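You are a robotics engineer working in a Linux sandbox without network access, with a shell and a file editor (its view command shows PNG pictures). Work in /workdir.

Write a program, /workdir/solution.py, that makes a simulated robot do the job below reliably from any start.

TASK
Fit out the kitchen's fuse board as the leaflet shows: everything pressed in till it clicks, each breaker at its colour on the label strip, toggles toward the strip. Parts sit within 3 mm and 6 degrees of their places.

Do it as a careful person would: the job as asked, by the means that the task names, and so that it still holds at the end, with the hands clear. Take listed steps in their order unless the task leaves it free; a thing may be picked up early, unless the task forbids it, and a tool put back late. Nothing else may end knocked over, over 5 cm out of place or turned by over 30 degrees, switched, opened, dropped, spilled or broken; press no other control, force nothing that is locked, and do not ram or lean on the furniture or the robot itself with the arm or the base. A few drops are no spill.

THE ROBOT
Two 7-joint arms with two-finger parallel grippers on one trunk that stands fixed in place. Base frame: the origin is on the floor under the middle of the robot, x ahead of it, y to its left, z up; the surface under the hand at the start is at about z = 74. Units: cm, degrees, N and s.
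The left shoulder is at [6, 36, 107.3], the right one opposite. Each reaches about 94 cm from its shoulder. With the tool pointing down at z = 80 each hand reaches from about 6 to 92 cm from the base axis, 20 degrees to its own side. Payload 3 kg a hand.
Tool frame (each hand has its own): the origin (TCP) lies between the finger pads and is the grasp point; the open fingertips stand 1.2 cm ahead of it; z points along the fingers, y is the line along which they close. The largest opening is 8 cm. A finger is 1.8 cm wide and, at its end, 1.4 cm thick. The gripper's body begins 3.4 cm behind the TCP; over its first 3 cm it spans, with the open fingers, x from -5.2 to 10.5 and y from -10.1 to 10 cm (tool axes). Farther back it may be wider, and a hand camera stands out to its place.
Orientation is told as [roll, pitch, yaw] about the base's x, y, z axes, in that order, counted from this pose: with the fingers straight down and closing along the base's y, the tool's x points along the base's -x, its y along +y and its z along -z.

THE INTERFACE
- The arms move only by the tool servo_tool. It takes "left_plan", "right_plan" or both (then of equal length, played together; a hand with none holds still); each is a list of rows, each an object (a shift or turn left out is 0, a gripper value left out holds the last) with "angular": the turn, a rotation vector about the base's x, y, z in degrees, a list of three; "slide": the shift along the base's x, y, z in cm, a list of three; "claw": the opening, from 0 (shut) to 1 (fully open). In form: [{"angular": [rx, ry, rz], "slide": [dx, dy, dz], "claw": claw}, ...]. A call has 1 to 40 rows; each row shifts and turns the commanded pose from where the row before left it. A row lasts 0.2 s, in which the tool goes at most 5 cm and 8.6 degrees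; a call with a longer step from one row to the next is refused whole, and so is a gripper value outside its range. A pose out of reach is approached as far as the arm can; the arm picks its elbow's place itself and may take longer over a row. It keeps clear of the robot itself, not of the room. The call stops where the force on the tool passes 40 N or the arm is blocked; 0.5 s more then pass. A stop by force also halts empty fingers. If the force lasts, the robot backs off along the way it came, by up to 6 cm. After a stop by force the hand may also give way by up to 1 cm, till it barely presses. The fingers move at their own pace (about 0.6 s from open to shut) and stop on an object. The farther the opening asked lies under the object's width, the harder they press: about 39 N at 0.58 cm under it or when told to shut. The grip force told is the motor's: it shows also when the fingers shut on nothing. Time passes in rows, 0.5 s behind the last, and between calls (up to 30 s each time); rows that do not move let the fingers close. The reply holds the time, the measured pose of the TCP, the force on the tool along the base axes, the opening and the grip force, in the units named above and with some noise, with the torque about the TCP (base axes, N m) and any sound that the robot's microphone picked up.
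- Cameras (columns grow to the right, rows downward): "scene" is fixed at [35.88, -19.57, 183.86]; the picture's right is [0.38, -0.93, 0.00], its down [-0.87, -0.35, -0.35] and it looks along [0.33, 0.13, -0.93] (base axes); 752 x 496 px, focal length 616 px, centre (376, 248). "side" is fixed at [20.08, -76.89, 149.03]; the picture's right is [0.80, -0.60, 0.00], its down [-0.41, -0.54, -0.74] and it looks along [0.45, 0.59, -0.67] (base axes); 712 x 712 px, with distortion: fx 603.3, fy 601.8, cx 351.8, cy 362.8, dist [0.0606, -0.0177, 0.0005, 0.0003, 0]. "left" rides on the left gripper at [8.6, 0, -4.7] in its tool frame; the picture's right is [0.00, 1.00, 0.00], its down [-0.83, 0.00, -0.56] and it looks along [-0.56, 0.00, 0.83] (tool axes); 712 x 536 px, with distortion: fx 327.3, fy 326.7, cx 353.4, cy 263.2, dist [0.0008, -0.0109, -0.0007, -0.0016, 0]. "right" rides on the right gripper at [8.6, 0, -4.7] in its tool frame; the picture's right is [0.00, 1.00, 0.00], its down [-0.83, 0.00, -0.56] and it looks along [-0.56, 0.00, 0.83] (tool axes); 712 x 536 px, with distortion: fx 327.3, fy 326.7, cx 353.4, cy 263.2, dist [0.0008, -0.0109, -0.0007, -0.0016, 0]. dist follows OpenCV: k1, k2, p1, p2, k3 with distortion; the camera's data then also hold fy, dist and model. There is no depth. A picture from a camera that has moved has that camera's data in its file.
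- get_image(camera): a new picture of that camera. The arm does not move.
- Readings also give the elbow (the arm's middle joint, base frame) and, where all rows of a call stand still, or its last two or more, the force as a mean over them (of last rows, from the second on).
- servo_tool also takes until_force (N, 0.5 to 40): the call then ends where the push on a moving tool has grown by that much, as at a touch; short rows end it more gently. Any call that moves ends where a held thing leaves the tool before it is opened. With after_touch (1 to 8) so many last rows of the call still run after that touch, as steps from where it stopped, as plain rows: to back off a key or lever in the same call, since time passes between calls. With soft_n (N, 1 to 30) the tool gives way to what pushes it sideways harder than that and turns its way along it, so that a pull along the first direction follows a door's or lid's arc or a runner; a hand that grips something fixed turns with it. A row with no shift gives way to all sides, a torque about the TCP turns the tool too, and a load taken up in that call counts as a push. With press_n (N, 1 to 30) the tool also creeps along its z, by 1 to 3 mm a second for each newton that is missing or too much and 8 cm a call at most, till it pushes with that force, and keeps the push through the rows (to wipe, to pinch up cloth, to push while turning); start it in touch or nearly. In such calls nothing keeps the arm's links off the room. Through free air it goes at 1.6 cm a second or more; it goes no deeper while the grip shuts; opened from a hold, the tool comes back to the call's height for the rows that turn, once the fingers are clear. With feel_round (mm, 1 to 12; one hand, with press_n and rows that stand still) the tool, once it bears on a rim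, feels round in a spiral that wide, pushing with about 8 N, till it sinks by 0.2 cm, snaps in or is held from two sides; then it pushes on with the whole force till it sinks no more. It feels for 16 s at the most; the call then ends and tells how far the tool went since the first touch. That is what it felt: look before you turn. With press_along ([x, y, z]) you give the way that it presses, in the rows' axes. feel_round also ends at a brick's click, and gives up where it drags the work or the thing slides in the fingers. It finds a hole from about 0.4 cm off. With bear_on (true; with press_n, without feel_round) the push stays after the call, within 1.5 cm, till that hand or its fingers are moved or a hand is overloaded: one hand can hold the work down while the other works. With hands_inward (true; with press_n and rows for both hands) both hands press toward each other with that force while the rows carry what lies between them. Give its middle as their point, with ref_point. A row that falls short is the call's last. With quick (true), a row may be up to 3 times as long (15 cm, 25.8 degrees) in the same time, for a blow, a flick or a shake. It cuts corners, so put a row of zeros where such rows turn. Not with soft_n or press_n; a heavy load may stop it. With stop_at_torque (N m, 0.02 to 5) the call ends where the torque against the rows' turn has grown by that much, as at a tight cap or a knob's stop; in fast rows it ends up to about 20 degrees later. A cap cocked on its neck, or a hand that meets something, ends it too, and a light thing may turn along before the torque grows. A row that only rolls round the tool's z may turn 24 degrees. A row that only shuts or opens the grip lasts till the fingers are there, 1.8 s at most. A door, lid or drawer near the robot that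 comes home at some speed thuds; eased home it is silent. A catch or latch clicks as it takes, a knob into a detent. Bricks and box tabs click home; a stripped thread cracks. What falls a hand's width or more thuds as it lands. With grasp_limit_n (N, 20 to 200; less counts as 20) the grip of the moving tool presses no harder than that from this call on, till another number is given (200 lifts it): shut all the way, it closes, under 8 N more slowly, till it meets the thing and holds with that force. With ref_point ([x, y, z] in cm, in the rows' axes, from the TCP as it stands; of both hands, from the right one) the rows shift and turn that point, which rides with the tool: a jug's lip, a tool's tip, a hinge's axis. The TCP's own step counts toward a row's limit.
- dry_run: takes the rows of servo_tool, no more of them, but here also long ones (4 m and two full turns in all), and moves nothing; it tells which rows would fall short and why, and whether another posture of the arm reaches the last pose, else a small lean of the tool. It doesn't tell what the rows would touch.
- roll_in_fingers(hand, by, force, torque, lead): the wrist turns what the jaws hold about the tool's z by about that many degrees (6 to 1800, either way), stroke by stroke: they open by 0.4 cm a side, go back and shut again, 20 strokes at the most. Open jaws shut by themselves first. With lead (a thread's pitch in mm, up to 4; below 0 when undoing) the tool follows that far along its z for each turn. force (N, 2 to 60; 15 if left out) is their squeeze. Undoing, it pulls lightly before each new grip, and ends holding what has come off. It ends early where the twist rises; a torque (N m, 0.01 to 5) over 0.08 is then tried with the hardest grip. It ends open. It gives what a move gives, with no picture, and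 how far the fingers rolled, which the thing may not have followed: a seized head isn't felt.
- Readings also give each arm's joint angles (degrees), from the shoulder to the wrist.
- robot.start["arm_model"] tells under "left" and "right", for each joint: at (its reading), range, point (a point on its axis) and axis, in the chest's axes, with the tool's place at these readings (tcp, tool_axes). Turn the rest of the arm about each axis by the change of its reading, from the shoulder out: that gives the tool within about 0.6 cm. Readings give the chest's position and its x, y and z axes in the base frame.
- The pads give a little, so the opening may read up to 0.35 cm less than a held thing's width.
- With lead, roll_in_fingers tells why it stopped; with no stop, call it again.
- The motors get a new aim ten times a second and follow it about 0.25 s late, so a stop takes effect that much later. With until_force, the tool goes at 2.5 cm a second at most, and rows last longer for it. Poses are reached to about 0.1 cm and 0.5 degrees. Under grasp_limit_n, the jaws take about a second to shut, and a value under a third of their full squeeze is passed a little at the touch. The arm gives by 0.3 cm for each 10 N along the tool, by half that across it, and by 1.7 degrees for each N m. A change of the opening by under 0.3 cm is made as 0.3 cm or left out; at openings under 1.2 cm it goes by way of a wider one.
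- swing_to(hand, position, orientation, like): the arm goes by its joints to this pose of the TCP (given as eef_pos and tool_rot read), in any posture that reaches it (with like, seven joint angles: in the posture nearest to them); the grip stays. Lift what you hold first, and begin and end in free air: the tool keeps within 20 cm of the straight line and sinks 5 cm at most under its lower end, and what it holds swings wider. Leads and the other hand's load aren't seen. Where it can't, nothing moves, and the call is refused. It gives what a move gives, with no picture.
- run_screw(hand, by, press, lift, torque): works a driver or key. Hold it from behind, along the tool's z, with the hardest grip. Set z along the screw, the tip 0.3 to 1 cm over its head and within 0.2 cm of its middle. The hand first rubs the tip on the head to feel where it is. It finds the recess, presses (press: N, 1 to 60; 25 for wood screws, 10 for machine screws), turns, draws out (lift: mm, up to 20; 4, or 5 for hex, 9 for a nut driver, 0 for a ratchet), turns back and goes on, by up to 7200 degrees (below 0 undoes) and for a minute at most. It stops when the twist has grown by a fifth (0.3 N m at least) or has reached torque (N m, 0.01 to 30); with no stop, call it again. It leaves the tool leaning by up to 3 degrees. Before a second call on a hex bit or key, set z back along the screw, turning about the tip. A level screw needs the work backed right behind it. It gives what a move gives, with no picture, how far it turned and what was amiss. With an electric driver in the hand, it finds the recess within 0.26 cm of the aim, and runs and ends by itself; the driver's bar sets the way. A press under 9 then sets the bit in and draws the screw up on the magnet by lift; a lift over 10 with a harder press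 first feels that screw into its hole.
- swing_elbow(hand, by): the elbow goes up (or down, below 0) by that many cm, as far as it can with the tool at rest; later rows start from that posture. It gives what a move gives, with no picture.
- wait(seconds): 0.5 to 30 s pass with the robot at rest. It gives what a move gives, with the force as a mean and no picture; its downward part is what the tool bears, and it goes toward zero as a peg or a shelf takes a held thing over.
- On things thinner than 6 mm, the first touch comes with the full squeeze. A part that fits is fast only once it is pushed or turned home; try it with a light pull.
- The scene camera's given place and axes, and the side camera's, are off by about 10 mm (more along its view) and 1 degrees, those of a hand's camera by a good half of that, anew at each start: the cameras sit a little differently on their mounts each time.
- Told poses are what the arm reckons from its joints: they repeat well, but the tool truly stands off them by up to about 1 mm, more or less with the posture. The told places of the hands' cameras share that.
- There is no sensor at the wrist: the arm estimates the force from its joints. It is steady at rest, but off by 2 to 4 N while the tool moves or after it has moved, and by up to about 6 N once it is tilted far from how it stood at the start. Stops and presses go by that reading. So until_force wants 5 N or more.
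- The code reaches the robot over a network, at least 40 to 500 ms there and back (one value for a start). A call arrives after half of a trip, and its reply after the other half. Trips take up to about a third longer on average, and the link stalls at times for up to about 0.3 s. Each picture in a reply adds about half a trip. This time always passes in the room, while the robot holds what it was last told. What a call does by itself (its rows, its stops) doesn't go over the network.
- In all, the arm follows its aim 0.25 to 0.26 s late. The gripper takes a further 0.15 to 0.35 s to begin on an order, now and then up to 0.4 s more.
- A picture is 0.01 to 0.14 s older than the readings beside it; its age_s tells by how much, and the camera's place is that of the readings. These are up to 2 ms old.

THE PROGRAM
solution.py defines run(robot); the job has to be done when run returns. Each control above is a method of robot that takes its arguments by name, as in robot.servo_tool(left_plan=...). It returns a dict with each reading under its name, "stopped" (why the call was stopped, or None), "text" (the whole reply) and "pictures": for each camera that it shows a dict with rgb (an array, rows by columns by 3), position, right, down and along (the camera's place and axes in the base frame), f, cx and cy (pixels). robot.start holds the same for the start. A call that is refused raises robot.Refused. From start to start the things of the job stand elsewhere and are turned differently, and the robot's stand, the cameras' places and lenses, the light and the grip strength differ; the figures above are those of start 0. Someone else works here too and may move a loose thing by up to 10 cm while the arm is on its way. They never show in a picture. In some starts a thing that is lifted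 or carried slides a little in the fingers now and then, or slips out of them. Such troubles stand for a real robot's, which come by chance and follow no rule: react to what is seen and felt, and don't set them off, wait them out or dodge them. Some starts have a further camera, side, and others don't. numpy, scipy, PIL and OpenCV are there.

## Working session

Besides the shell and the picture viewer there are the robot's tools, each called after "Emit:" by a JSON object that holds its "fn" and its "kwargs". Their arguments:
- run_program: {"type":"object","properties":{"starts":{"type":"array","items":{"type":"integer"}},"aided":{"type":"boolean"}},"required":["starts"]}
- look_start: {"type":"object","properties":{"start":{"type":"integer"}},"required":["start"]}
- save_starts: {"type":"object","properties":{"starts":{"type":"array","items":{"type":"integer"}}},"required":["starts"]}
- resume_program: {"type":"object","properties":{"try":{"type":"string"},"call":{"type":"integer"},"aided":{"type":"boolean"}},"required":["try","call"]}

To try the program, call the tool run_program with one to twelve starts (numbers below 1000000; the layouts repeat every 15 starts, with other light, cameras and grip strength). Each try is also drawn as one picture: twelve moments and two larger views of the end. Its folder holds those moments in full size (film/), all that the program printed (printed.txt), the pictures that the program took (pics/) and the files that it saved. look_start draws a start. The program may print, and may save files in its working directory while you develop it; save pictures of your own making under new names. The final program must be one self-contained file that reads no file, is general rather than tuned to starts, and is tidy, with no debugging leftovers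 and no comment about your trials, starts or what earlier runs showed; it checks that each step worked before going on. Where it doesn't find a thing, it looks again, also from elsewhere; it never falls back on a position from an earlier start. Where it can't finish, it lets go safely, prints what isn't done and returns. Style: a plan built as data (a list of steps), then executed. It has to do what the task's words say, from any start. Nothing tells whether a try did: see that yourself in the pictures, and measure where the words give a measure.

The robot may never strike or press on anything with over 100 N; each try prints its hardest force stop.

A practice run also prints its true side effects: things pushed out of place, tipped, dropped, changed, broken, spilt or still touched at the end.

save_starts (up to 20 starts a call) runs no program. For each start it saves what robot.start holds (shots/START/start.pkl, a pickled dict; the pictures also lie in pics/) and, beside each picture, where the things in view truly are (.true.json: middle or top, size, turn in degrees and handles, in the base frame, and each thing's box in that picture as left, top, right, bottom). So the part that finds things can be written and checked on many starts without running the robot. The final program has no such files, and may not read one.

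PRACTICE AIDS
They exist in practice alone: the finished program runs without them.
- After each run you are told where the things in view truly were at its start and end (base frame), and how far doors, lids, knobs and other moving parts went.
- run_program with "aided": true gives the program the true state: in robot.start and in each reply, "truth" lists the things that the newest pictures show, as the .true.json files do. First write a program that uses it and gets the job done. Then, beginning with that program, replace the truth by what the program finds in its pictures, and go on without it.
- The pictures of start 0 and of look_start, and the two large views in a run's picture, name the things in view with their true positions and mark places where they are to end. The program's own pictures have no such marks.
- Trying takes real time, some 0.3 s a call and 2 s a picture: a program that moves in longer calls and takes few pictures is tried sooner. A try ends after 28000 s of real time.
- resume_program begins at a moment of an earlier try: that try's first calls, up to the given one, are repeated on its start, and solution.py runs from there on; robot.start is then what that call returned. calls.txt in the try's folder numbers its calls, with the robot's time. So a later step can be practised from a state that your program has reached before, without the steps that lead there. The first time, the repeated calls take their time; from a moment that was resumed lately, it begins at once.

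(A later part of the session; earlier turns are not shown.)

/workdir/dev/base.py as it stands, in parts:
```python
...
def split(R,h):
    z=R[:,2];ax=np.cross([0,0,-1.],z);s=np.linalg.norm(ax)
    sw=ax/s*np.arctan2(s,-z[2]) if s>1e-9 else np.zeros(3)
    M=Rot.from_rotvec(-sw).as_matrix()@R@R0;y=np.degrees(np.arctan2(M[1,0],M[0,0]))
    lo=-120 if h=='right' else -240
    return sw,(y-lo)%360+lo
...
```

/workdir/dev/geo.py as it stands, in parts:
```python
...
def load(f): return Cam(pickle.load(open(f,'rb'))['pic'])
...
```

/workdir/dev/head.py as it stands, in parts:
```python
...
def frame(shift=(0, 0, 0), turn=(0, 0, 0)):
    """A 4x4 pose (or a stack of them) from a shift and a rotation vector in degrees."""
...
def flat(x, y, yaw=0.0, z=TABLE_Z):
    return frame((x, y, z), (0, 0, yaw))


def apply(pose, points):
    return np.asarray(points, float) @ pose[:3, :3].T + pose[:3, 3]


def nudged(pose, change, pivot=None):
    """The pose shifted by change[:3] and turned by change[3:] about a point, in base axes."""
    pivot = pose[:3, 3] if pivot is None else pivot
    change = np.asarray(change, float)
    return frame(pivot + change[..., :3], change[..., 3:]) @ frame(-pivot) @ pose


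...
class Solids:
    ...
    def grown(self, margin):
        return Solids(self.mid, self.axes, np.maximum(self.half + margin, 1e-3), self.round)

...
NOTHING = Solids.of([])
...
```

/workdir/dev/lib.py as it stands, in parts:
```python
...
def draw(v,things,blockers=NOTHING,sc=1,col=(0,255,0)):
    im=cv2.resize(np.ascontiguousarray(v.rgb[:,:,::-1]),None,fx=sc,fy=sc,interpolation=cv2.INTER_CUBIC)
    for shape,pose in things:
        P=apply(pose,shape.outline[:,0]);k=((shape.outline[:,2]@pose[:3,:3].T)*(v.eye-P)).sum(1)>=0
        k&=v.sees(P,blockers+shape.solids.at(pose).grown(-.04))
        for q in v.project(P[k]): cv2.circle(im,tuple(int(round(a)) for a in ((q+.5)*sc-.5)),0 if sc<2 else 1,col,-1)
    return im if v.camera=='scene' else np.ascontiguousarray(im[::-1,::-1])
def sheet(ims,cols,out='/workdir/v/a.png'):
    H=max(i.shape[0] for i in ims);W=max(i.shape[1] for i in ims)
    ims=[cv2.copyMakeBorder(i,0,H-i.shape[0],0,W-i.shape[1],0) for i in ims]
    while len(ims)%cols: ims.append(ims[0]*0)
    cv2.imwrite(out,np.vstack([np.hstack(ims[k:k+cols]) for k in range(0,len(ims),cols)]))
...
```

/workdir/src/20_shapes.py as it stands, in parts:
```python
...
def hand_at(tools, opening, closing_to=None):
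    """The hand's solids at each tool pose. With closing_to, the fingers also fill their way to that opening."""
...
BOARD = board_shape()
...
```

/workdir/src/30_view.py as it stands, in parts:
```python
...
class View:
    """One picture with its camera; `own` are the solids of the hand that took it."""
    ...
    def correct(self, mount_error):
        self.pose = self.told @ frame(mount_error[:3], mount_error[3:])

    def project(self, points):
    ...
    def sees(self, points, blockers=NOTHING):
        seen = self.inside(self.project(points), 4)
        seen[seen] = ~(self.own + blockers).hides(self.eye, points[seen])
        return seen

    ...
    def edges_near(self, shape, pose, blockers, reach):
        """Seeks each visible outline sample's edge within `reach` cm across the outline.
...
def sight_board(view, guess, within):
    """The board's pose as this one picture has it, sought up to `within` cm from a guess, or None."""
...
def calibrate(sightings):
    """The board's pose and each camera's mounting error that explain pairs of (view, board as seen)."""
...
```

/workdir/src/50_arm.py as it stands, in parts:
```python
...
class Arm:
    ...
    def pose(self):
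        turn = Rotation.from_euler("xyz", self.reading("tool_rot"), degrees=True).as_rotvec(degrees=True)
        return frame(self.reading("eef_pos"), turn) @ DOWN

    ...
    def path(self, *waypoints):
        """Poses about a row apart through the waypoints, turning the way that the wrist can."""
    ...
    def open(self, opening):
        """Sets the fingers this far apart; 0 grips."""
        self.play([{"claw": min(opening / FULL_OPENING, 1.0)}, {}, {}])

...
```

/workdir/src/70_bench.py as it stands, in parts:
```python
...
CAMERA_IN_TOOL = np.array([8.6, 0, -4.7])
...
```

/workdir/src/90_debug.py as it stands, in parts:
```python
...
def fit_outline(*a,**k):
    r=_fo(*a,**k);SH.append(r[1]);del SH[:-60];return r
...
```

```bash
cd /workdir; for d in runs/016_start*; do python3 - $d <<'E'
import json,sys,glob
f=sorted(glob.glob(sys.argv[1]+'/pics/0*_right.json'))[1];j=json.load(open(f));print(sys.argv[1],j['f'],j['cx'],j['cy'],j['dist'])
E
done
cat >> dev/lib.py <<'E'
def tour_of(run,n=14):
    r=glob.glob('/workdir/runs/%s*'%run)[0]
    fs=sorted((f for f in glob.glob(r+'/pics/*.png') if '/000_' not in f and ('left' in f or 'right' in f)),key=lambda f:int(os.path.basename(f).split('_')[0]))[:n]
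    out=[]
    for f in fs:
        j=json.load(open(f[:-3]+'json'));j['rgb']=cv2.imread(f)[:,:,::-1].copy()
        v=View('left' if 'left' in f else 'right',j)
        cam=frame(CAMERA_IN_TOOL);cam[:3,:3]=Rotation.from_matrix(np.array([(0,1,0),(-.83,0,-.56),(-.56,0,.83)]).T).as_matrix()
        v.own=hand_at(v.told@np.linalg.inv(cam),8.6)[:6].grown(.2);out.append(v)
    return out
E
cat > dev/t_cal2.py <<'E'
exec(open('/workdir/dev/lib.py').read())
def P6(T): return '%s/%s'%(T[:3,3].round(2),np.degrees(Rotation.from_matrix(T[:3,:3]).as_rotvec()).round(1))
for run in sys.argv[1:]:
    V=tour_of(run);B=flat(75,-7 if int(run.split('start')[1])%15==13 else -17);S=[]
    for i,v in enumerate(V):
        p=sight_board(v,B,2.4)
        if p is not None: S.append((v,p))
        print(i,v.camera,'%.2f'%v.sees(apply(B,BOARD.outline[:,0])).mean(),None if p is None else P6(p))
    b,m=calibrate(S);print(P6(b),m)
    for v,p in S:
        q=v.told@frame(m[v.camera][:3],m[v.camera][3:])@np.linalg.inv(v.told)@p;print('   res',v.camera,P6(np.linalg.inv(b)@q))
E
python3 dev/t_cal2.py 016_start54
```

```text
runs/016_start17 327.3 353.4 263.2 [0.0008, -0.0109, -0.0007, -0.0016, 0]
runs/016_start18 327.3 353.4 263.2 [0.0008, -0.0109, -0.0007, -0.0016, 0]
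runs/016_start44 327.3 353.4 263.2 [0.0008, -0.0109, -0.0007, -0.0016, 0]
runs/016_start45 327.3 353.4 263.2 [0.0008, -0.0109, -0.0007, -0.0016, 0]
runs/016_start50 327.3 353.4 263.2 [0.0008, -0.0109, -0.0007, -0.0016, 0]
runs/016_start51 327.3 353.4 263.2 [0.0008, -0.0109, -0.0007, -0.0016, 0]
runs/016_start52 327.3 353.4 263.2 [0.0008, -0.0109, -0.0007, -0.0016, 0]
runs/016_start53 327.3 353.4 263.2 [0.0008, -0.0109, -0.0007, -0.0016, 0]
runs/016_start54 327.3 353.4 263.2 [0.0008, -0.0109, -0.0007, -0.0016, 0]
runs/016_start55 327.3 353.4 263.2 [0.0008, -0.0109, -0.0007, -0.0016, 0]
runs/016_start56 327.3 353.4 263.2 [0.0008, -0.0109, -0.0007, -0.0016, 0]
runs/016_start58 327.3 353.4 263.2 [0.0008, -0.0109, -0.0007, -0.0016, 0]
0 right 1.00 [ 75.56 -17.09  73.64]/[ 0.  -0.5 -0.3]
1 right 0.68 None
2 right 0.18 None
3 right 0.84 [ 74.67 -18.18  72.77]/[-0.6  0.3 -0.2]
4 right 1.00 None
5 right 0.80 [ 75.42 -17.12  73.46]/[ 0.1 -0.6 -0.2]
6 right 0.97 None
7 left 1.00 None
8 left 0.52 [ 74.91 -18.99  74.33]/[-0.4  0.2 -0.2]
9 left 0.00 None
10 left 0.68 [ 74.61 -17.48  74.48]/[ 0.5 -0.5  0.1]
11 left 1.00 [ 74.44 -16.73  74.45]/[ 0.1 -0.8  0.1]
12 left 1.00 [ 75.1  -16.66  74.52]/[-0.3 -0.   0. ]
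13 left 0.96 [ 75.37 -17.11  74.7 ]/[0.1 0.5 0.2]
[ 74.94 -17.24  74.  ]/[ 0.   0.  -0.4] {'left': array([ 0.066,  0.339,  0.713,  0.319, -0.417,  0.481]), 'right': array([ 0.288,  0.232, -0.486,  0.188,  0.439,  0.283])}
   res right [ 0.02 -0.05  0.02]/[-0.2  0.   0.1]
   res right [ 0.19 -0.6  -0.73]/[-0.2 -0.1  0.2]
   res right [-0.06 -0.06 -0.05]/[-0.1 -0.   0.2]
   res left [ 0.07 -1.9  -0.11]/[-0.5  0.5 -0.4]
   res left [-0.16  0.17  0.07]/[ 0.1 -0.4 -0.2]
   res left [-0.02  0.37 -0.03]/[-0.  -0.4 -0.2]
   res left [ 0.   -0.    0.01]/[ 0.1  0.1 -0.2]
   res left [0.04 0.15 0.07]/[0.5 0.3 0. ]
```

```bash
cd /workdir; cat > dev/t_cal3.py <<'E'
exec(open('/workdir/dev/lib.py').read())
V=tour_of(sys.argv[1]);B=flat(75,-17)
ims=[]
for i in map(int,sys.argv[2:]):
    v=V[i];best=None
    for shift in itertools.product((-1.2,0,1.2),(-1.2,0,1.2),[0]):
        start=frame(shift)@B
        values,share=fit_outline(BOARD,[v],lambda x:nudged(start,x),[1.0]*6,(1.0,.8,.6,.45,.3,.2,.15,.15))
        if best is None or share>best[0]: best=share,nudged(start,values)
    print(i,best[0],best[1][:3,3]);ims.append(draw(v,[(BOARD,best[1])]))
sheet(ims,2)
E
python3 dev/t_cal3.py 016_start54 3 4 6 8
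```

```text
3 0.9565217391304348 [ 74.67  -18.185  72.771]
4 0.6808510638297872 [ 75.848 -16.661  74.059]
6 0.75 [ 74.593 -15.85   73.244]
8 0.8837209302325582 [ 74.91  -18.985  74.331]
```

View /workdir/v/a.png

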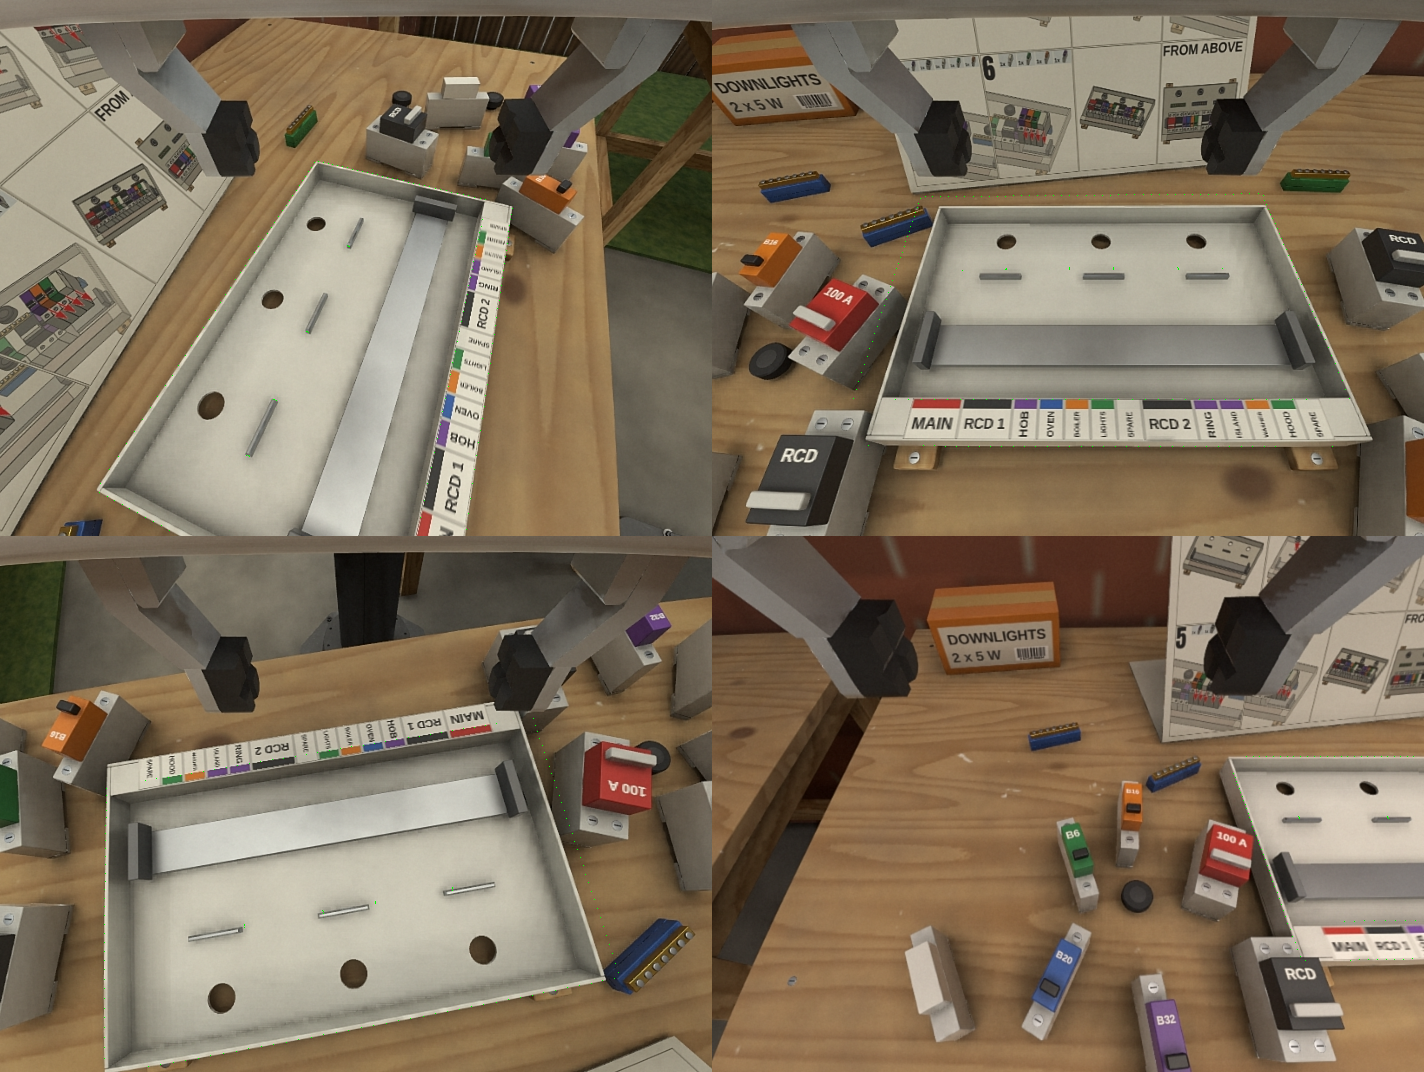

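Emit:
{"fn": "save_starts", "kwargs": {"starts": [44,45,50,51,52,53,54,55,56,58,17,18]}}

```text
shots/44: start.pkl, pics/000_scene.true.json, pics/000_right.true.json, pics/000_left.true.json, pics/000_side.true.json
shots/45: start.pkl, pics/000_scene.true.json, pics/000_right.true.json, pics/000_left.true.json, pics/000_side.true.json
shots/50: start.pkl, pics/000_scene.true.json, pics/000_right.true.json, pics/000_left.true.json, pics/000_side.true.json
shots/51: start.pkl, pics/000_scene.true.json, pics/000_right.true.json, pics/000_left.true.json, pics/000_side.true.json
shots/52: start.pkl, pics/000_scene.true.json, pics/000_right.true.json, pics/000_left.true.json, pics/000_side.true.json
shots/53: start.pkl, pics/000_scene.true.json, pics/000_right.true.json, pics/000_left.true.json, pics/000_side.true.json
shots/54: start.pkl, pics/000_scene.true.json, pics/000_right.true.json, pics/000_left.true.json, pics/000_side.true.json
shots/55: start.pkl, pics/000_scene.true.json, pics/000_right.true.json, pics/000_left.true.json, pics/000_side.true.json
shots/56: start.pkl, pics/000_scene.true.json, pics/000_right.true.json, pics/000_left.true.json, pics/000_side.true.json
shots/58: start.pkl, pics/000_scene.true.json, pics/000_right.true.json, pics/000_left.true.json, pics/000_side.true.json
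shots/17: start.pkl, pics/000_scene.true.json, pics/000_right.true.json, pics/000_left.true.json, pics/000_side.true.json
shots/18: start.pkl, pics/000_scene.true.json, pics/000_right.true.json, pics/000_left.true.json, pics/000_side.true.json
```

```bash
cd /workdir; python3 - <<'E'
import json,glob
for s in sorted(int(d.split('/')[-1]) for d in glob.glob('shots/*')):
    T=json.load(open('shots/%d/pics/000_scene.true.json'%s))['things']
    seen={}
    for t in T:
        seen.setdefault(t['name'],t.get('size'))
    if s==0: print(seen)
    print(s,[ (k[:10],v) for k,v in seen.items() if any(w in k for w in ('board','grommet','earth','main'))])
E
```

```text
{'cable grommet': [3.0, 3.0, 1.7], 'green earth bar': [7.0, 1.4, 2.5], 'blue neutral bar': [7.0, 1.4, 2.5], 'red main switch': [3.6, 8.2, 7.3], 'black trip switch': [3.6, 8.2, 7.3], 'purple breaker': [1.8, 8.2, 7.3], 'blue breaker': [1.8, 8.2, 7.3], 'orange breaker': [1.8, 8.2, 7.3], 'green breaker': [1.8, 8.2, 7.3], 'white blank': [1.8, 8.2, 6.6]}
0 [('cable grom', [3.0, 3.0, 1.7]), ('green eart', [7.0, 1.4, 2.5]), ('red main s', [3.6, 8.2, 7.3])]
1 [('cable grom', [3.0, 3.0, 1.7]), ('green eart', [7.0, 1.4, 2.5]), ('red main s', [3.6, 8.2, 7.3])]
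2 [('cable grom', [3.0, 3.0, 1.7]), ('green eart', [7.0, 1.4, 2.5]), ('red main s', [3.6, 8.2, 7.3])]
3 [('cable grom', [3.0, 3.0, 1.7]), ('green eart', [7.0, 1.4, 2.5]), ('red main s', [3.6, 8.2, 7.3])]
4 [('cable grom', [3.0, 3.0, 1.7]), ('green eart', [7.0, 1.4, 2.5]), ('red main s', [3.6, 8.2, 7.3])]
5 [('cable grom', [3.0, 3.0, 1.7]), ('green eart', [7.0, 1.4, 2.5]), ('red main s', [3.6, 8.2, 7.3])]
6 [('cable grom', [3.0, 3.0, 1.7]), ('green eart', [7.0, 1.4, 2.5]), ('red main s', [3.6, 8.2, 7.3])]
7 [('cable grom', [3.0, 3.0, 1.7]), ('green eart', [7.0, 1.4, 2.5]), ('red main s', [3.6, 8.2, 7.3])]
8 [('cable grom', [3.0, 3.0, 1.7]), ('green eart', [7.0, 1.4, 2.5]), ('red main s', [3.6, 8.2, 7.3])]
9 [('cable grom', [3.0, 3.0, 1.7]), ('green eart', [7.0, 1.4, 2.5]), ('red main s', [3.6, 8.2, 7.3])]
10 [('cable grom', [3.0, 3.0, 1.7]), ('green eart', [7.0, 1.4, 2.5]), ('red main s', [3.6, 8.2, 7.3])]
11 [('cable grom', [3.0, 3.0, 1.7]), ('green eart', [7.0, 1.4, 2.5]), ('red main s', [3.6, 8.2, 7.3])]
12 [('cable grom', [3.0, 3.0, 1.7]), ('green eart', [7.0, 1.4, 2.5]), ('red main s', [3.6, 8.2, 7.3])]
13 [('cable grom', [3.0, 3.0, 1.7]), ('green eart', [7.0, 1.4, 2.5]), ('red main s', [3.6, 8.2, 7.3])]
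14 [('cable grom', [3.0, 3.0, 1.7]), ('green eart', [7.0, 1.4, 2.5]), ('red main s', [3.6, 8.2, 7.3])]
17 [('cable grom', [3.0, 3.0, 1.7]), ('green eart', [7.0, 1.4, 2.5]), ('red main s', [3.6, 8.2, 7.3])]
18 [('cable grom', [3.0, 3.0, 1.7]), ('green eart', [7.0, 1.4, 2.5]), ('red main s', [3.6, 8.2, 7.3])]
44 [('cable grom', [3.0, 3.0, 1.7]), ('green eart', [7.0, 1.4, 2.5]), ('red main s', [3.6, 8.2, 7.3])]
45 [('cable grom', [3.0, 3.0, 1.7]), ('green eart', [7.0, 1.4, 2.5]), ('red main s', [3.6, 8.2, 7.3])]
50 [('cable grom', [3.0, 3.0, 1.7]), ('green eart', [7.0, 1.4, 2.5]), ('red main s', [3.6, 8.2, 7.3])]
51 [('cable grom', [3.0, 3.0, 1.7]), ('green eart', [7.0, 1.4, 2.5]), ('red main s', [3.6, 8.2, 7.3])]
52 [('cable grom', [3.0, 3.0, 1.7]), ('green eart', [7.0, 1.4, 2.5]), ('red main s', [3.6, 8.2, 7.3])]
53 [('cable grom', [3.0, 3.0, 1.7]), ('green eart', [7.0, 1.4, 2.5]), ('red main s', [3.6, 8.2, 7.3])]
54 [('cable grom', [3.0, 3.0, 1.7]), ('green eart', [7.0, 1.4, 2.5]), ('red main s', [3.6, 8.2, 7.3])]
55 [('cable grom', [3.0, 3.0, 1.7]), ('green eart', [7.0, 1.4, 2.5]), ('red main s', [3.6, 8.2, 7.3])]
56 [('cable grom', [3.0, 3.0, 1.7]), ('green eart', [7.0, 1.4, 2.5]), ('red main s', [3.6, 8.2, 7.3])]
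58 [('cable grom', [3.0, 3.0, 1.7]), ('green eart', [7.0, 1.4, 2.5]), ('red main s', [3.6, 8.2, 7.3])]
```

```bash
cd /workdir; for s in 0 1 17 50 54 55; do python3 -c "
import json
for c in ('scene','side','left'):
  try: j=json.load(open('shots/$s/pics/000_%s.json'%c));print($s,c,j['f'],j['cx'],j['cy'],j.get('dist'))
  except Exception as e: pass"; done
cat > dev/t_cal3.py <<'E'
exec(open('/workdir/dev/lib.py').read())
def P6(T): return '%s/%s'%(T[:3,3].round(2),np.degrees(Rotation.from_matrix(T[:3,:3]).as_rotvec()).round(1))
V=tour_of(sys.argv[1]);B=flat(75,-17)
ims=[]
for i in map(int,sys.argv[2:]):
    v=V[i];best=None
    for shift in itertools.product((-1.2,0,1.2),(-1.2,0,1.2),[0,-1.5,1.5,-3,3]):
        start=frame(v.pose[:3,:3]@shift)@B
        values,share=fit_outline(BOARD,[v],lambda x:nudged(start,x),[1.0]*6,(1.0,.8,.6,.45,.3,.2,.15,.15))
        if best is None or share>best[0]: best=share,nudged(start,values)
    print(i,'%.2f'%best[0],P6(best[1]),'mount',P6(np.linalg.inv(v.told)@B@np.linalg.inv(best[1])@v.told));ims.append(draw(v,[(BOARD,best[1])]))
sheet(ims,2)
E
python3 dev/t_cal3.py 016_start54 0 1 3 4 5 6 7 8 10 11 12 13
```

```text
0 scene 616.0 376.0 248.0 None
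0 side 603.3 351.8 362.8 [0.0606, -0.0177, 0.0005, 0.0003, 0]
0 left 327.3 353.4 263.2 [0.0008, -0.0109, -0.0007, -0.0016, 0]
1 scene 654.1 376.0 248.0 None
1 side 920.8 351.8 362.8 [0.0606, -0.0177, 0.0005, 0.0003, 0]
1 left 327.3 353.4 263.2 [0.0008, -0.0109, -0.0007, -0.0016, 0]
17 scene 681.4 376.0 248.0 None
17 side 678.1 351.8 362.8 [0.0606, -0.0177, 0.0005, 0.0003, 0]
17 left 327.3 353.4 263.2 [0.0008, -0.0109, -0.0007, -0.0016, 0]
50 scene 577.1 376.0 248.0 None
50 side 561.1 351.8 362.8 [0.0606, -0.0177, 0.0005, 0.0003, 0]
50 left 327.3 353.4 263.2 [0.0008, -0.0109, -0.0007, -0.0016, 0]
54 scene 501.1 376.0 248.0 None
54 side 945.7 351.8 362.8 [0.0606, -0.0177, 0.0005, 0.0003, 0]
54 left 327.3 353.4 263.2 [0.0008, -0.0109, -0.0007, -0.0016, 0]
55 scene 615.2 376.0 248.0 None
55 side 721.9 351.8 362.8 [0.0606, -0.0177, 0.0005, 0.0003, 0]
55 left 327.3 353.4 263.2 [0.0008, -0.0109, -0.0007, -0.0016, 0]
0 0.95 [ 75.56 -17.09  73.64]/[ 0.  -0.5 -0.3] mount [ 0.08  0.32 -0.27]/[0.  0.5 0.1]
1 0.94 [ 76.01 -17.95  72.46]/[-0.6 -0.4 -0.3] mount [ 0.5   0.21 -1.48]/[0.4 0.6 0.1]
3 0.96 [ 74.67 -18.18  72.77]/[-0.6  0.3 -0.2] mount [ 0.44  0.11 -1.53]/[0.5 0.5 0.1]
4 0.95 [ 75.92 -17.89  72.82]/[-0.5 -0.3 -0.2] mount [ 0.57  0.06 -1.51]/[0.3 0.6 0.2]
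5 0.96 [ 75.42 -17.14  73.46]/[ 0.1 -0.5 -0.2] mount [ 0.12  0.48 -0.36]/[0.1 0.6 0.1]
6 0.93 [ 74.84 -16.38  72.54]/[ 0.4  0.1 -0.1] mount [ 0.41  0.18 -1.45]/[0.2 0.4 0. ]
7 0.83 [ 74.8  -15.5   75.71]/[-0.5 -0.2  0.2] mount [0.47 0.71 2.07]/[ 0.5 -0.3  0. ]
8 0.90 [ 74.47 -18.64  74.72]/[ 0.  -0.6  0.4] mount [1.74 0.62 1.09]/[ 0.6 -0.2  0.3]
10 0.96 [ 74.61 -17.48  74.48]/[ 0.5 -0.5  0.1] mount [-0.33  0.49  0.81]/[0.6 0.2 0.2]
11 0.98 [ 74.37 -16.78  74.6 ]/[-0.3 -0.4  0. ] mount [-0.37  0.42  0.85]/[0.4 0.3 0.2]
12 0.95 [ 75.1  -16.66  74.52]/[-0.3 -0.   0. ] mount [-0.09  0.13  0.62]/[ 0.3 -0.   0. ]
13 0.95 [ 75.37 -17.11  74.7 ]/[0.1 0.5 0.2] mount [-0.26  0.38  0.81]/[0.5 0.2 0.2]
```

```bash
cd /workdir; cat > dev/t_cal4.py <<'E'
exec(open('/workdir/dev/lib.py').read())
from scipy.optimize import least_squares
def sightings(run):
    V=tour_of(run);B=flat(75,-7 if int(run.split('start')[1])%15==13 else -17);out=[]
    for v in V:
        if v.sees(apply(B,BOARD.outline[:,0])).mean()<.6: continue
        best=None
        for shift in sorted(itertools.product((-1.2,0,1.2),(-1.2,0,1.2),[0,-1.5,1.5]),key=np.linalg.norm):
            start=frame(v.pose[:3,:3]@shift)@B
            values,share=fit_outline(BOARD,[v],lambda x:nudged(start,x),[1.0]*6,(1.0,.8,.6,.45,.3,.2,.15,.15))
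            if best is None or share>best[0]: best=share,nudged(start,values)
            if share>.92: break
        if best[0]>.9:
            e=v.edges_near(BOARD,best[1],NOTHING,.15);k=e[3]>.02
            out.append((v,apply(np.linalg.inv(best[1]),e[0][k]),e[1][k],e[2][k]))
    return B,out
for run in sys.argv[1:]:
    B,S=sightings(run);print(run,len(S))
    for mode in ('mount','+lens','+scale'):
        def res(p):
            b=nudged(B,(p[0],p[1],0,0,0,p[2]));R=[]
            for v,P,U,N in S:
                q=p[6:18] if v.camera=='right' else p[18:30]
                v.correct(q[:6]);v.focal=np.array([327.3,326.7]);v.centre=np.array([353.4,263.2]);v.distortion=np.array([0.0008,-0.0109,-0.0007,-0.0016,0])
                if mode=='+lens': v.focal=v.focal*(1+q[6]/100)*(1,1+q[7]/100);v.centre=v.centre+q[8:10];v.distortion=v.distortion+(q[10]/100,q[11]/100,0,0,0)
                R.append(((v.project(apply(b,P*(1+p[3:6]/100*(mode=='+scale'))))-U)*N).sum(1))
            return np.concatenate(R+[p*.01])
        r=least_squares(res,np.zeros(30),loss='soft_l1',f_scale=.5);p=r.x
        print('  ',mode,'med %.2f'%np.median(abs(r.fun)),'board',p[:6].round(2),'R',p[6:18].round(2),'L',p[18:].round(2))
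E
python3 dev/t_cal4.py 016_start54 016_start50 016_start18 015_start31
```

```text
016_start54 10
   mount med 0.74 board [-0.01 -0.1   0.06  0.   -0.   -0.  ] R [ 0.32  0.06 -1.44  0.2   0.62  0.21  0.   -0.    0.   -0.   -0.   -0.  ] L [-0.21  0.43  0.76  0.51  0.11  0.07  0.    0.    0.    0.    0.    0.  ]
   +lens med 0.56 board [ 0.03 -0.09  0.06 -0.   -0.   -0.  ] R [ 0.63  0.11 -2.56 -0.38  0.81  0.1   4.17 -0.66  5.19  3.13  0.37  0.13] L [-0.08  0.68  2.6   1.78  0.09 -0.01 -4.81 -0.63  1.66 -3.45 -6.49  3.21]
   +scale med 0.56 board [-0.05 -0.06  0.04 -0.05 -0.39 12.1 ] R [ 0.23  0.27 -1.8   0.21  0.75  0.23  0.    0.    0.   -0.   -0.    0.  ] L [-0.22  0.54  0.36  0.36  0.09  0.02  0.    0.    0.    0.    0.    0.  ]
016_start50 10
   mount med 0.45 board [ 0.06  0.03  0.31 -0.    0.    0.  ] R [ 0.03 -0.52  0.93 -0.17 -0.04 -0.23 -0.   -0.   -0.   -0.   -0.    0.  ] L [0.47 0.82 0.95 0.51 0.47 0.18 0.   0.   0.   0.   0.   0.  ]
   +lens med 0.41 board [0.05 0.02 0.27 0.   0.   0.  ] R [-0.04 -0.08  1.67 -0.16  0.25 -0.16 -1.82 -1.33  1.61  5.5  -2.87  1.19] L [ 0.62  1.88  0.12 -2.25  0.83 -0.01  3.69 -3.1   4.16 28.71 -2.55  0.5 ]
   +scale med 0.49 board [ 0.    0.04  0.28 -0.54 -0.81  8.96] R [-0.07 -0.43  0.76 -0.23  0.12 -0.15  0.    0.    0.    0.   -0.    0.  ] L [0.44 0.94 0.78 0.5  0.5  0.22 0.   0.   0.   0.   0.   0.  ]
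016_start18 9
   mount med 0.34 board [-0.02 -0.03 -0.21 -0.   -0.    0.  ] R [-0.07  0.25 -0.18  0.17  0.07  0.02 -0.   -0.    0.    0.   -0.   -0.  ] L [-0.28 -0.14 -0.3  -0.18  0.68  0.01  0.    0.    0.    0.    0.    0.  ]
   +lens med 0.29 board [-0.03 -0.03 -0.28  0.    0.   -0.  ] R [-0.03  0.12  0.02  0.47  0.    0.05 -0.48  0.22  0.2  -3.34 -0.94  0.71] L [-0.33  0.1  -1.84 -1.85  0.51  0.14  4.77 -0.61 -1.39 12.81  2.46 -1.65]
   +scale med 0.31 board [-0.07 -0.03 -0.16 -1.75 -1.8   0.88] R [-0.05  0.2   0.23  0.17  0.05 -0.09 -0.   -0.   -0.    0.   -0.   -0.  ] L [-0.31 -0.02  0.14  0.02  0.72  0.07  0.    0.    0.    0.    0.    0.  ]
015_start31 8
   mount med 0.17 board [ 0.01 -0.04 -0.04  0.   -0.    0.  ] R [-0.12  0.31  1.04  0.26 -0.17 -0.28  0.   -0.    0.   -0.    0.    0.  ] L [-0.44 -0.07  0.67  0.11  0.13  0.14  0.    0.    0.    0.    0.    0.  ]
   +lens med 0.16 board [ 0.01 -0.03 -0.01  0.   -0.    0.  ] R [-0.2   0.44  1.23  0.35 -0.21 -0.28 -0.7  -0.24 -1.32  1.2  -0.12  0.09] L [-0.42 -0.    0.89  0.47  0.16  0.11 -0.94 -0.04  0.47 -1.17  0.15  0.11]
   +scale med 0.17 board [ 0.02 -0.04 -0.08  0.25  0.29  0.62] R [-0.12  0.33  0.96  0.24 -0.18 -0.24  0.    0.   -0.    0.    0.   -0.  ] L [-0.44 -0.06  0.58  0.09  0.12  0.16  0.    0.    0.    0.    0.    0.  ]
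```

```bash
cd /workdir; cat > dev/t_cal5.py <<'E'
exec(open('/workdir/dev/lib.py').read())
V=tour_of(sys.argv[1]);B=flat(75,-17.05)
ims=[]
for i in map(int,sys.argv[2:]):
    v=V[i];v.correct(np.array([.45,.12,-1.5,.3,.6,.15]))
    ims.append(draw(v,[(BOARD,B)],sc=2,col=(0,0,255))[150:1000,:])
sheet(ims,1)
E
python3 dev/t_cal5.py 016_start54 5 4
```

```text
(no output)
```

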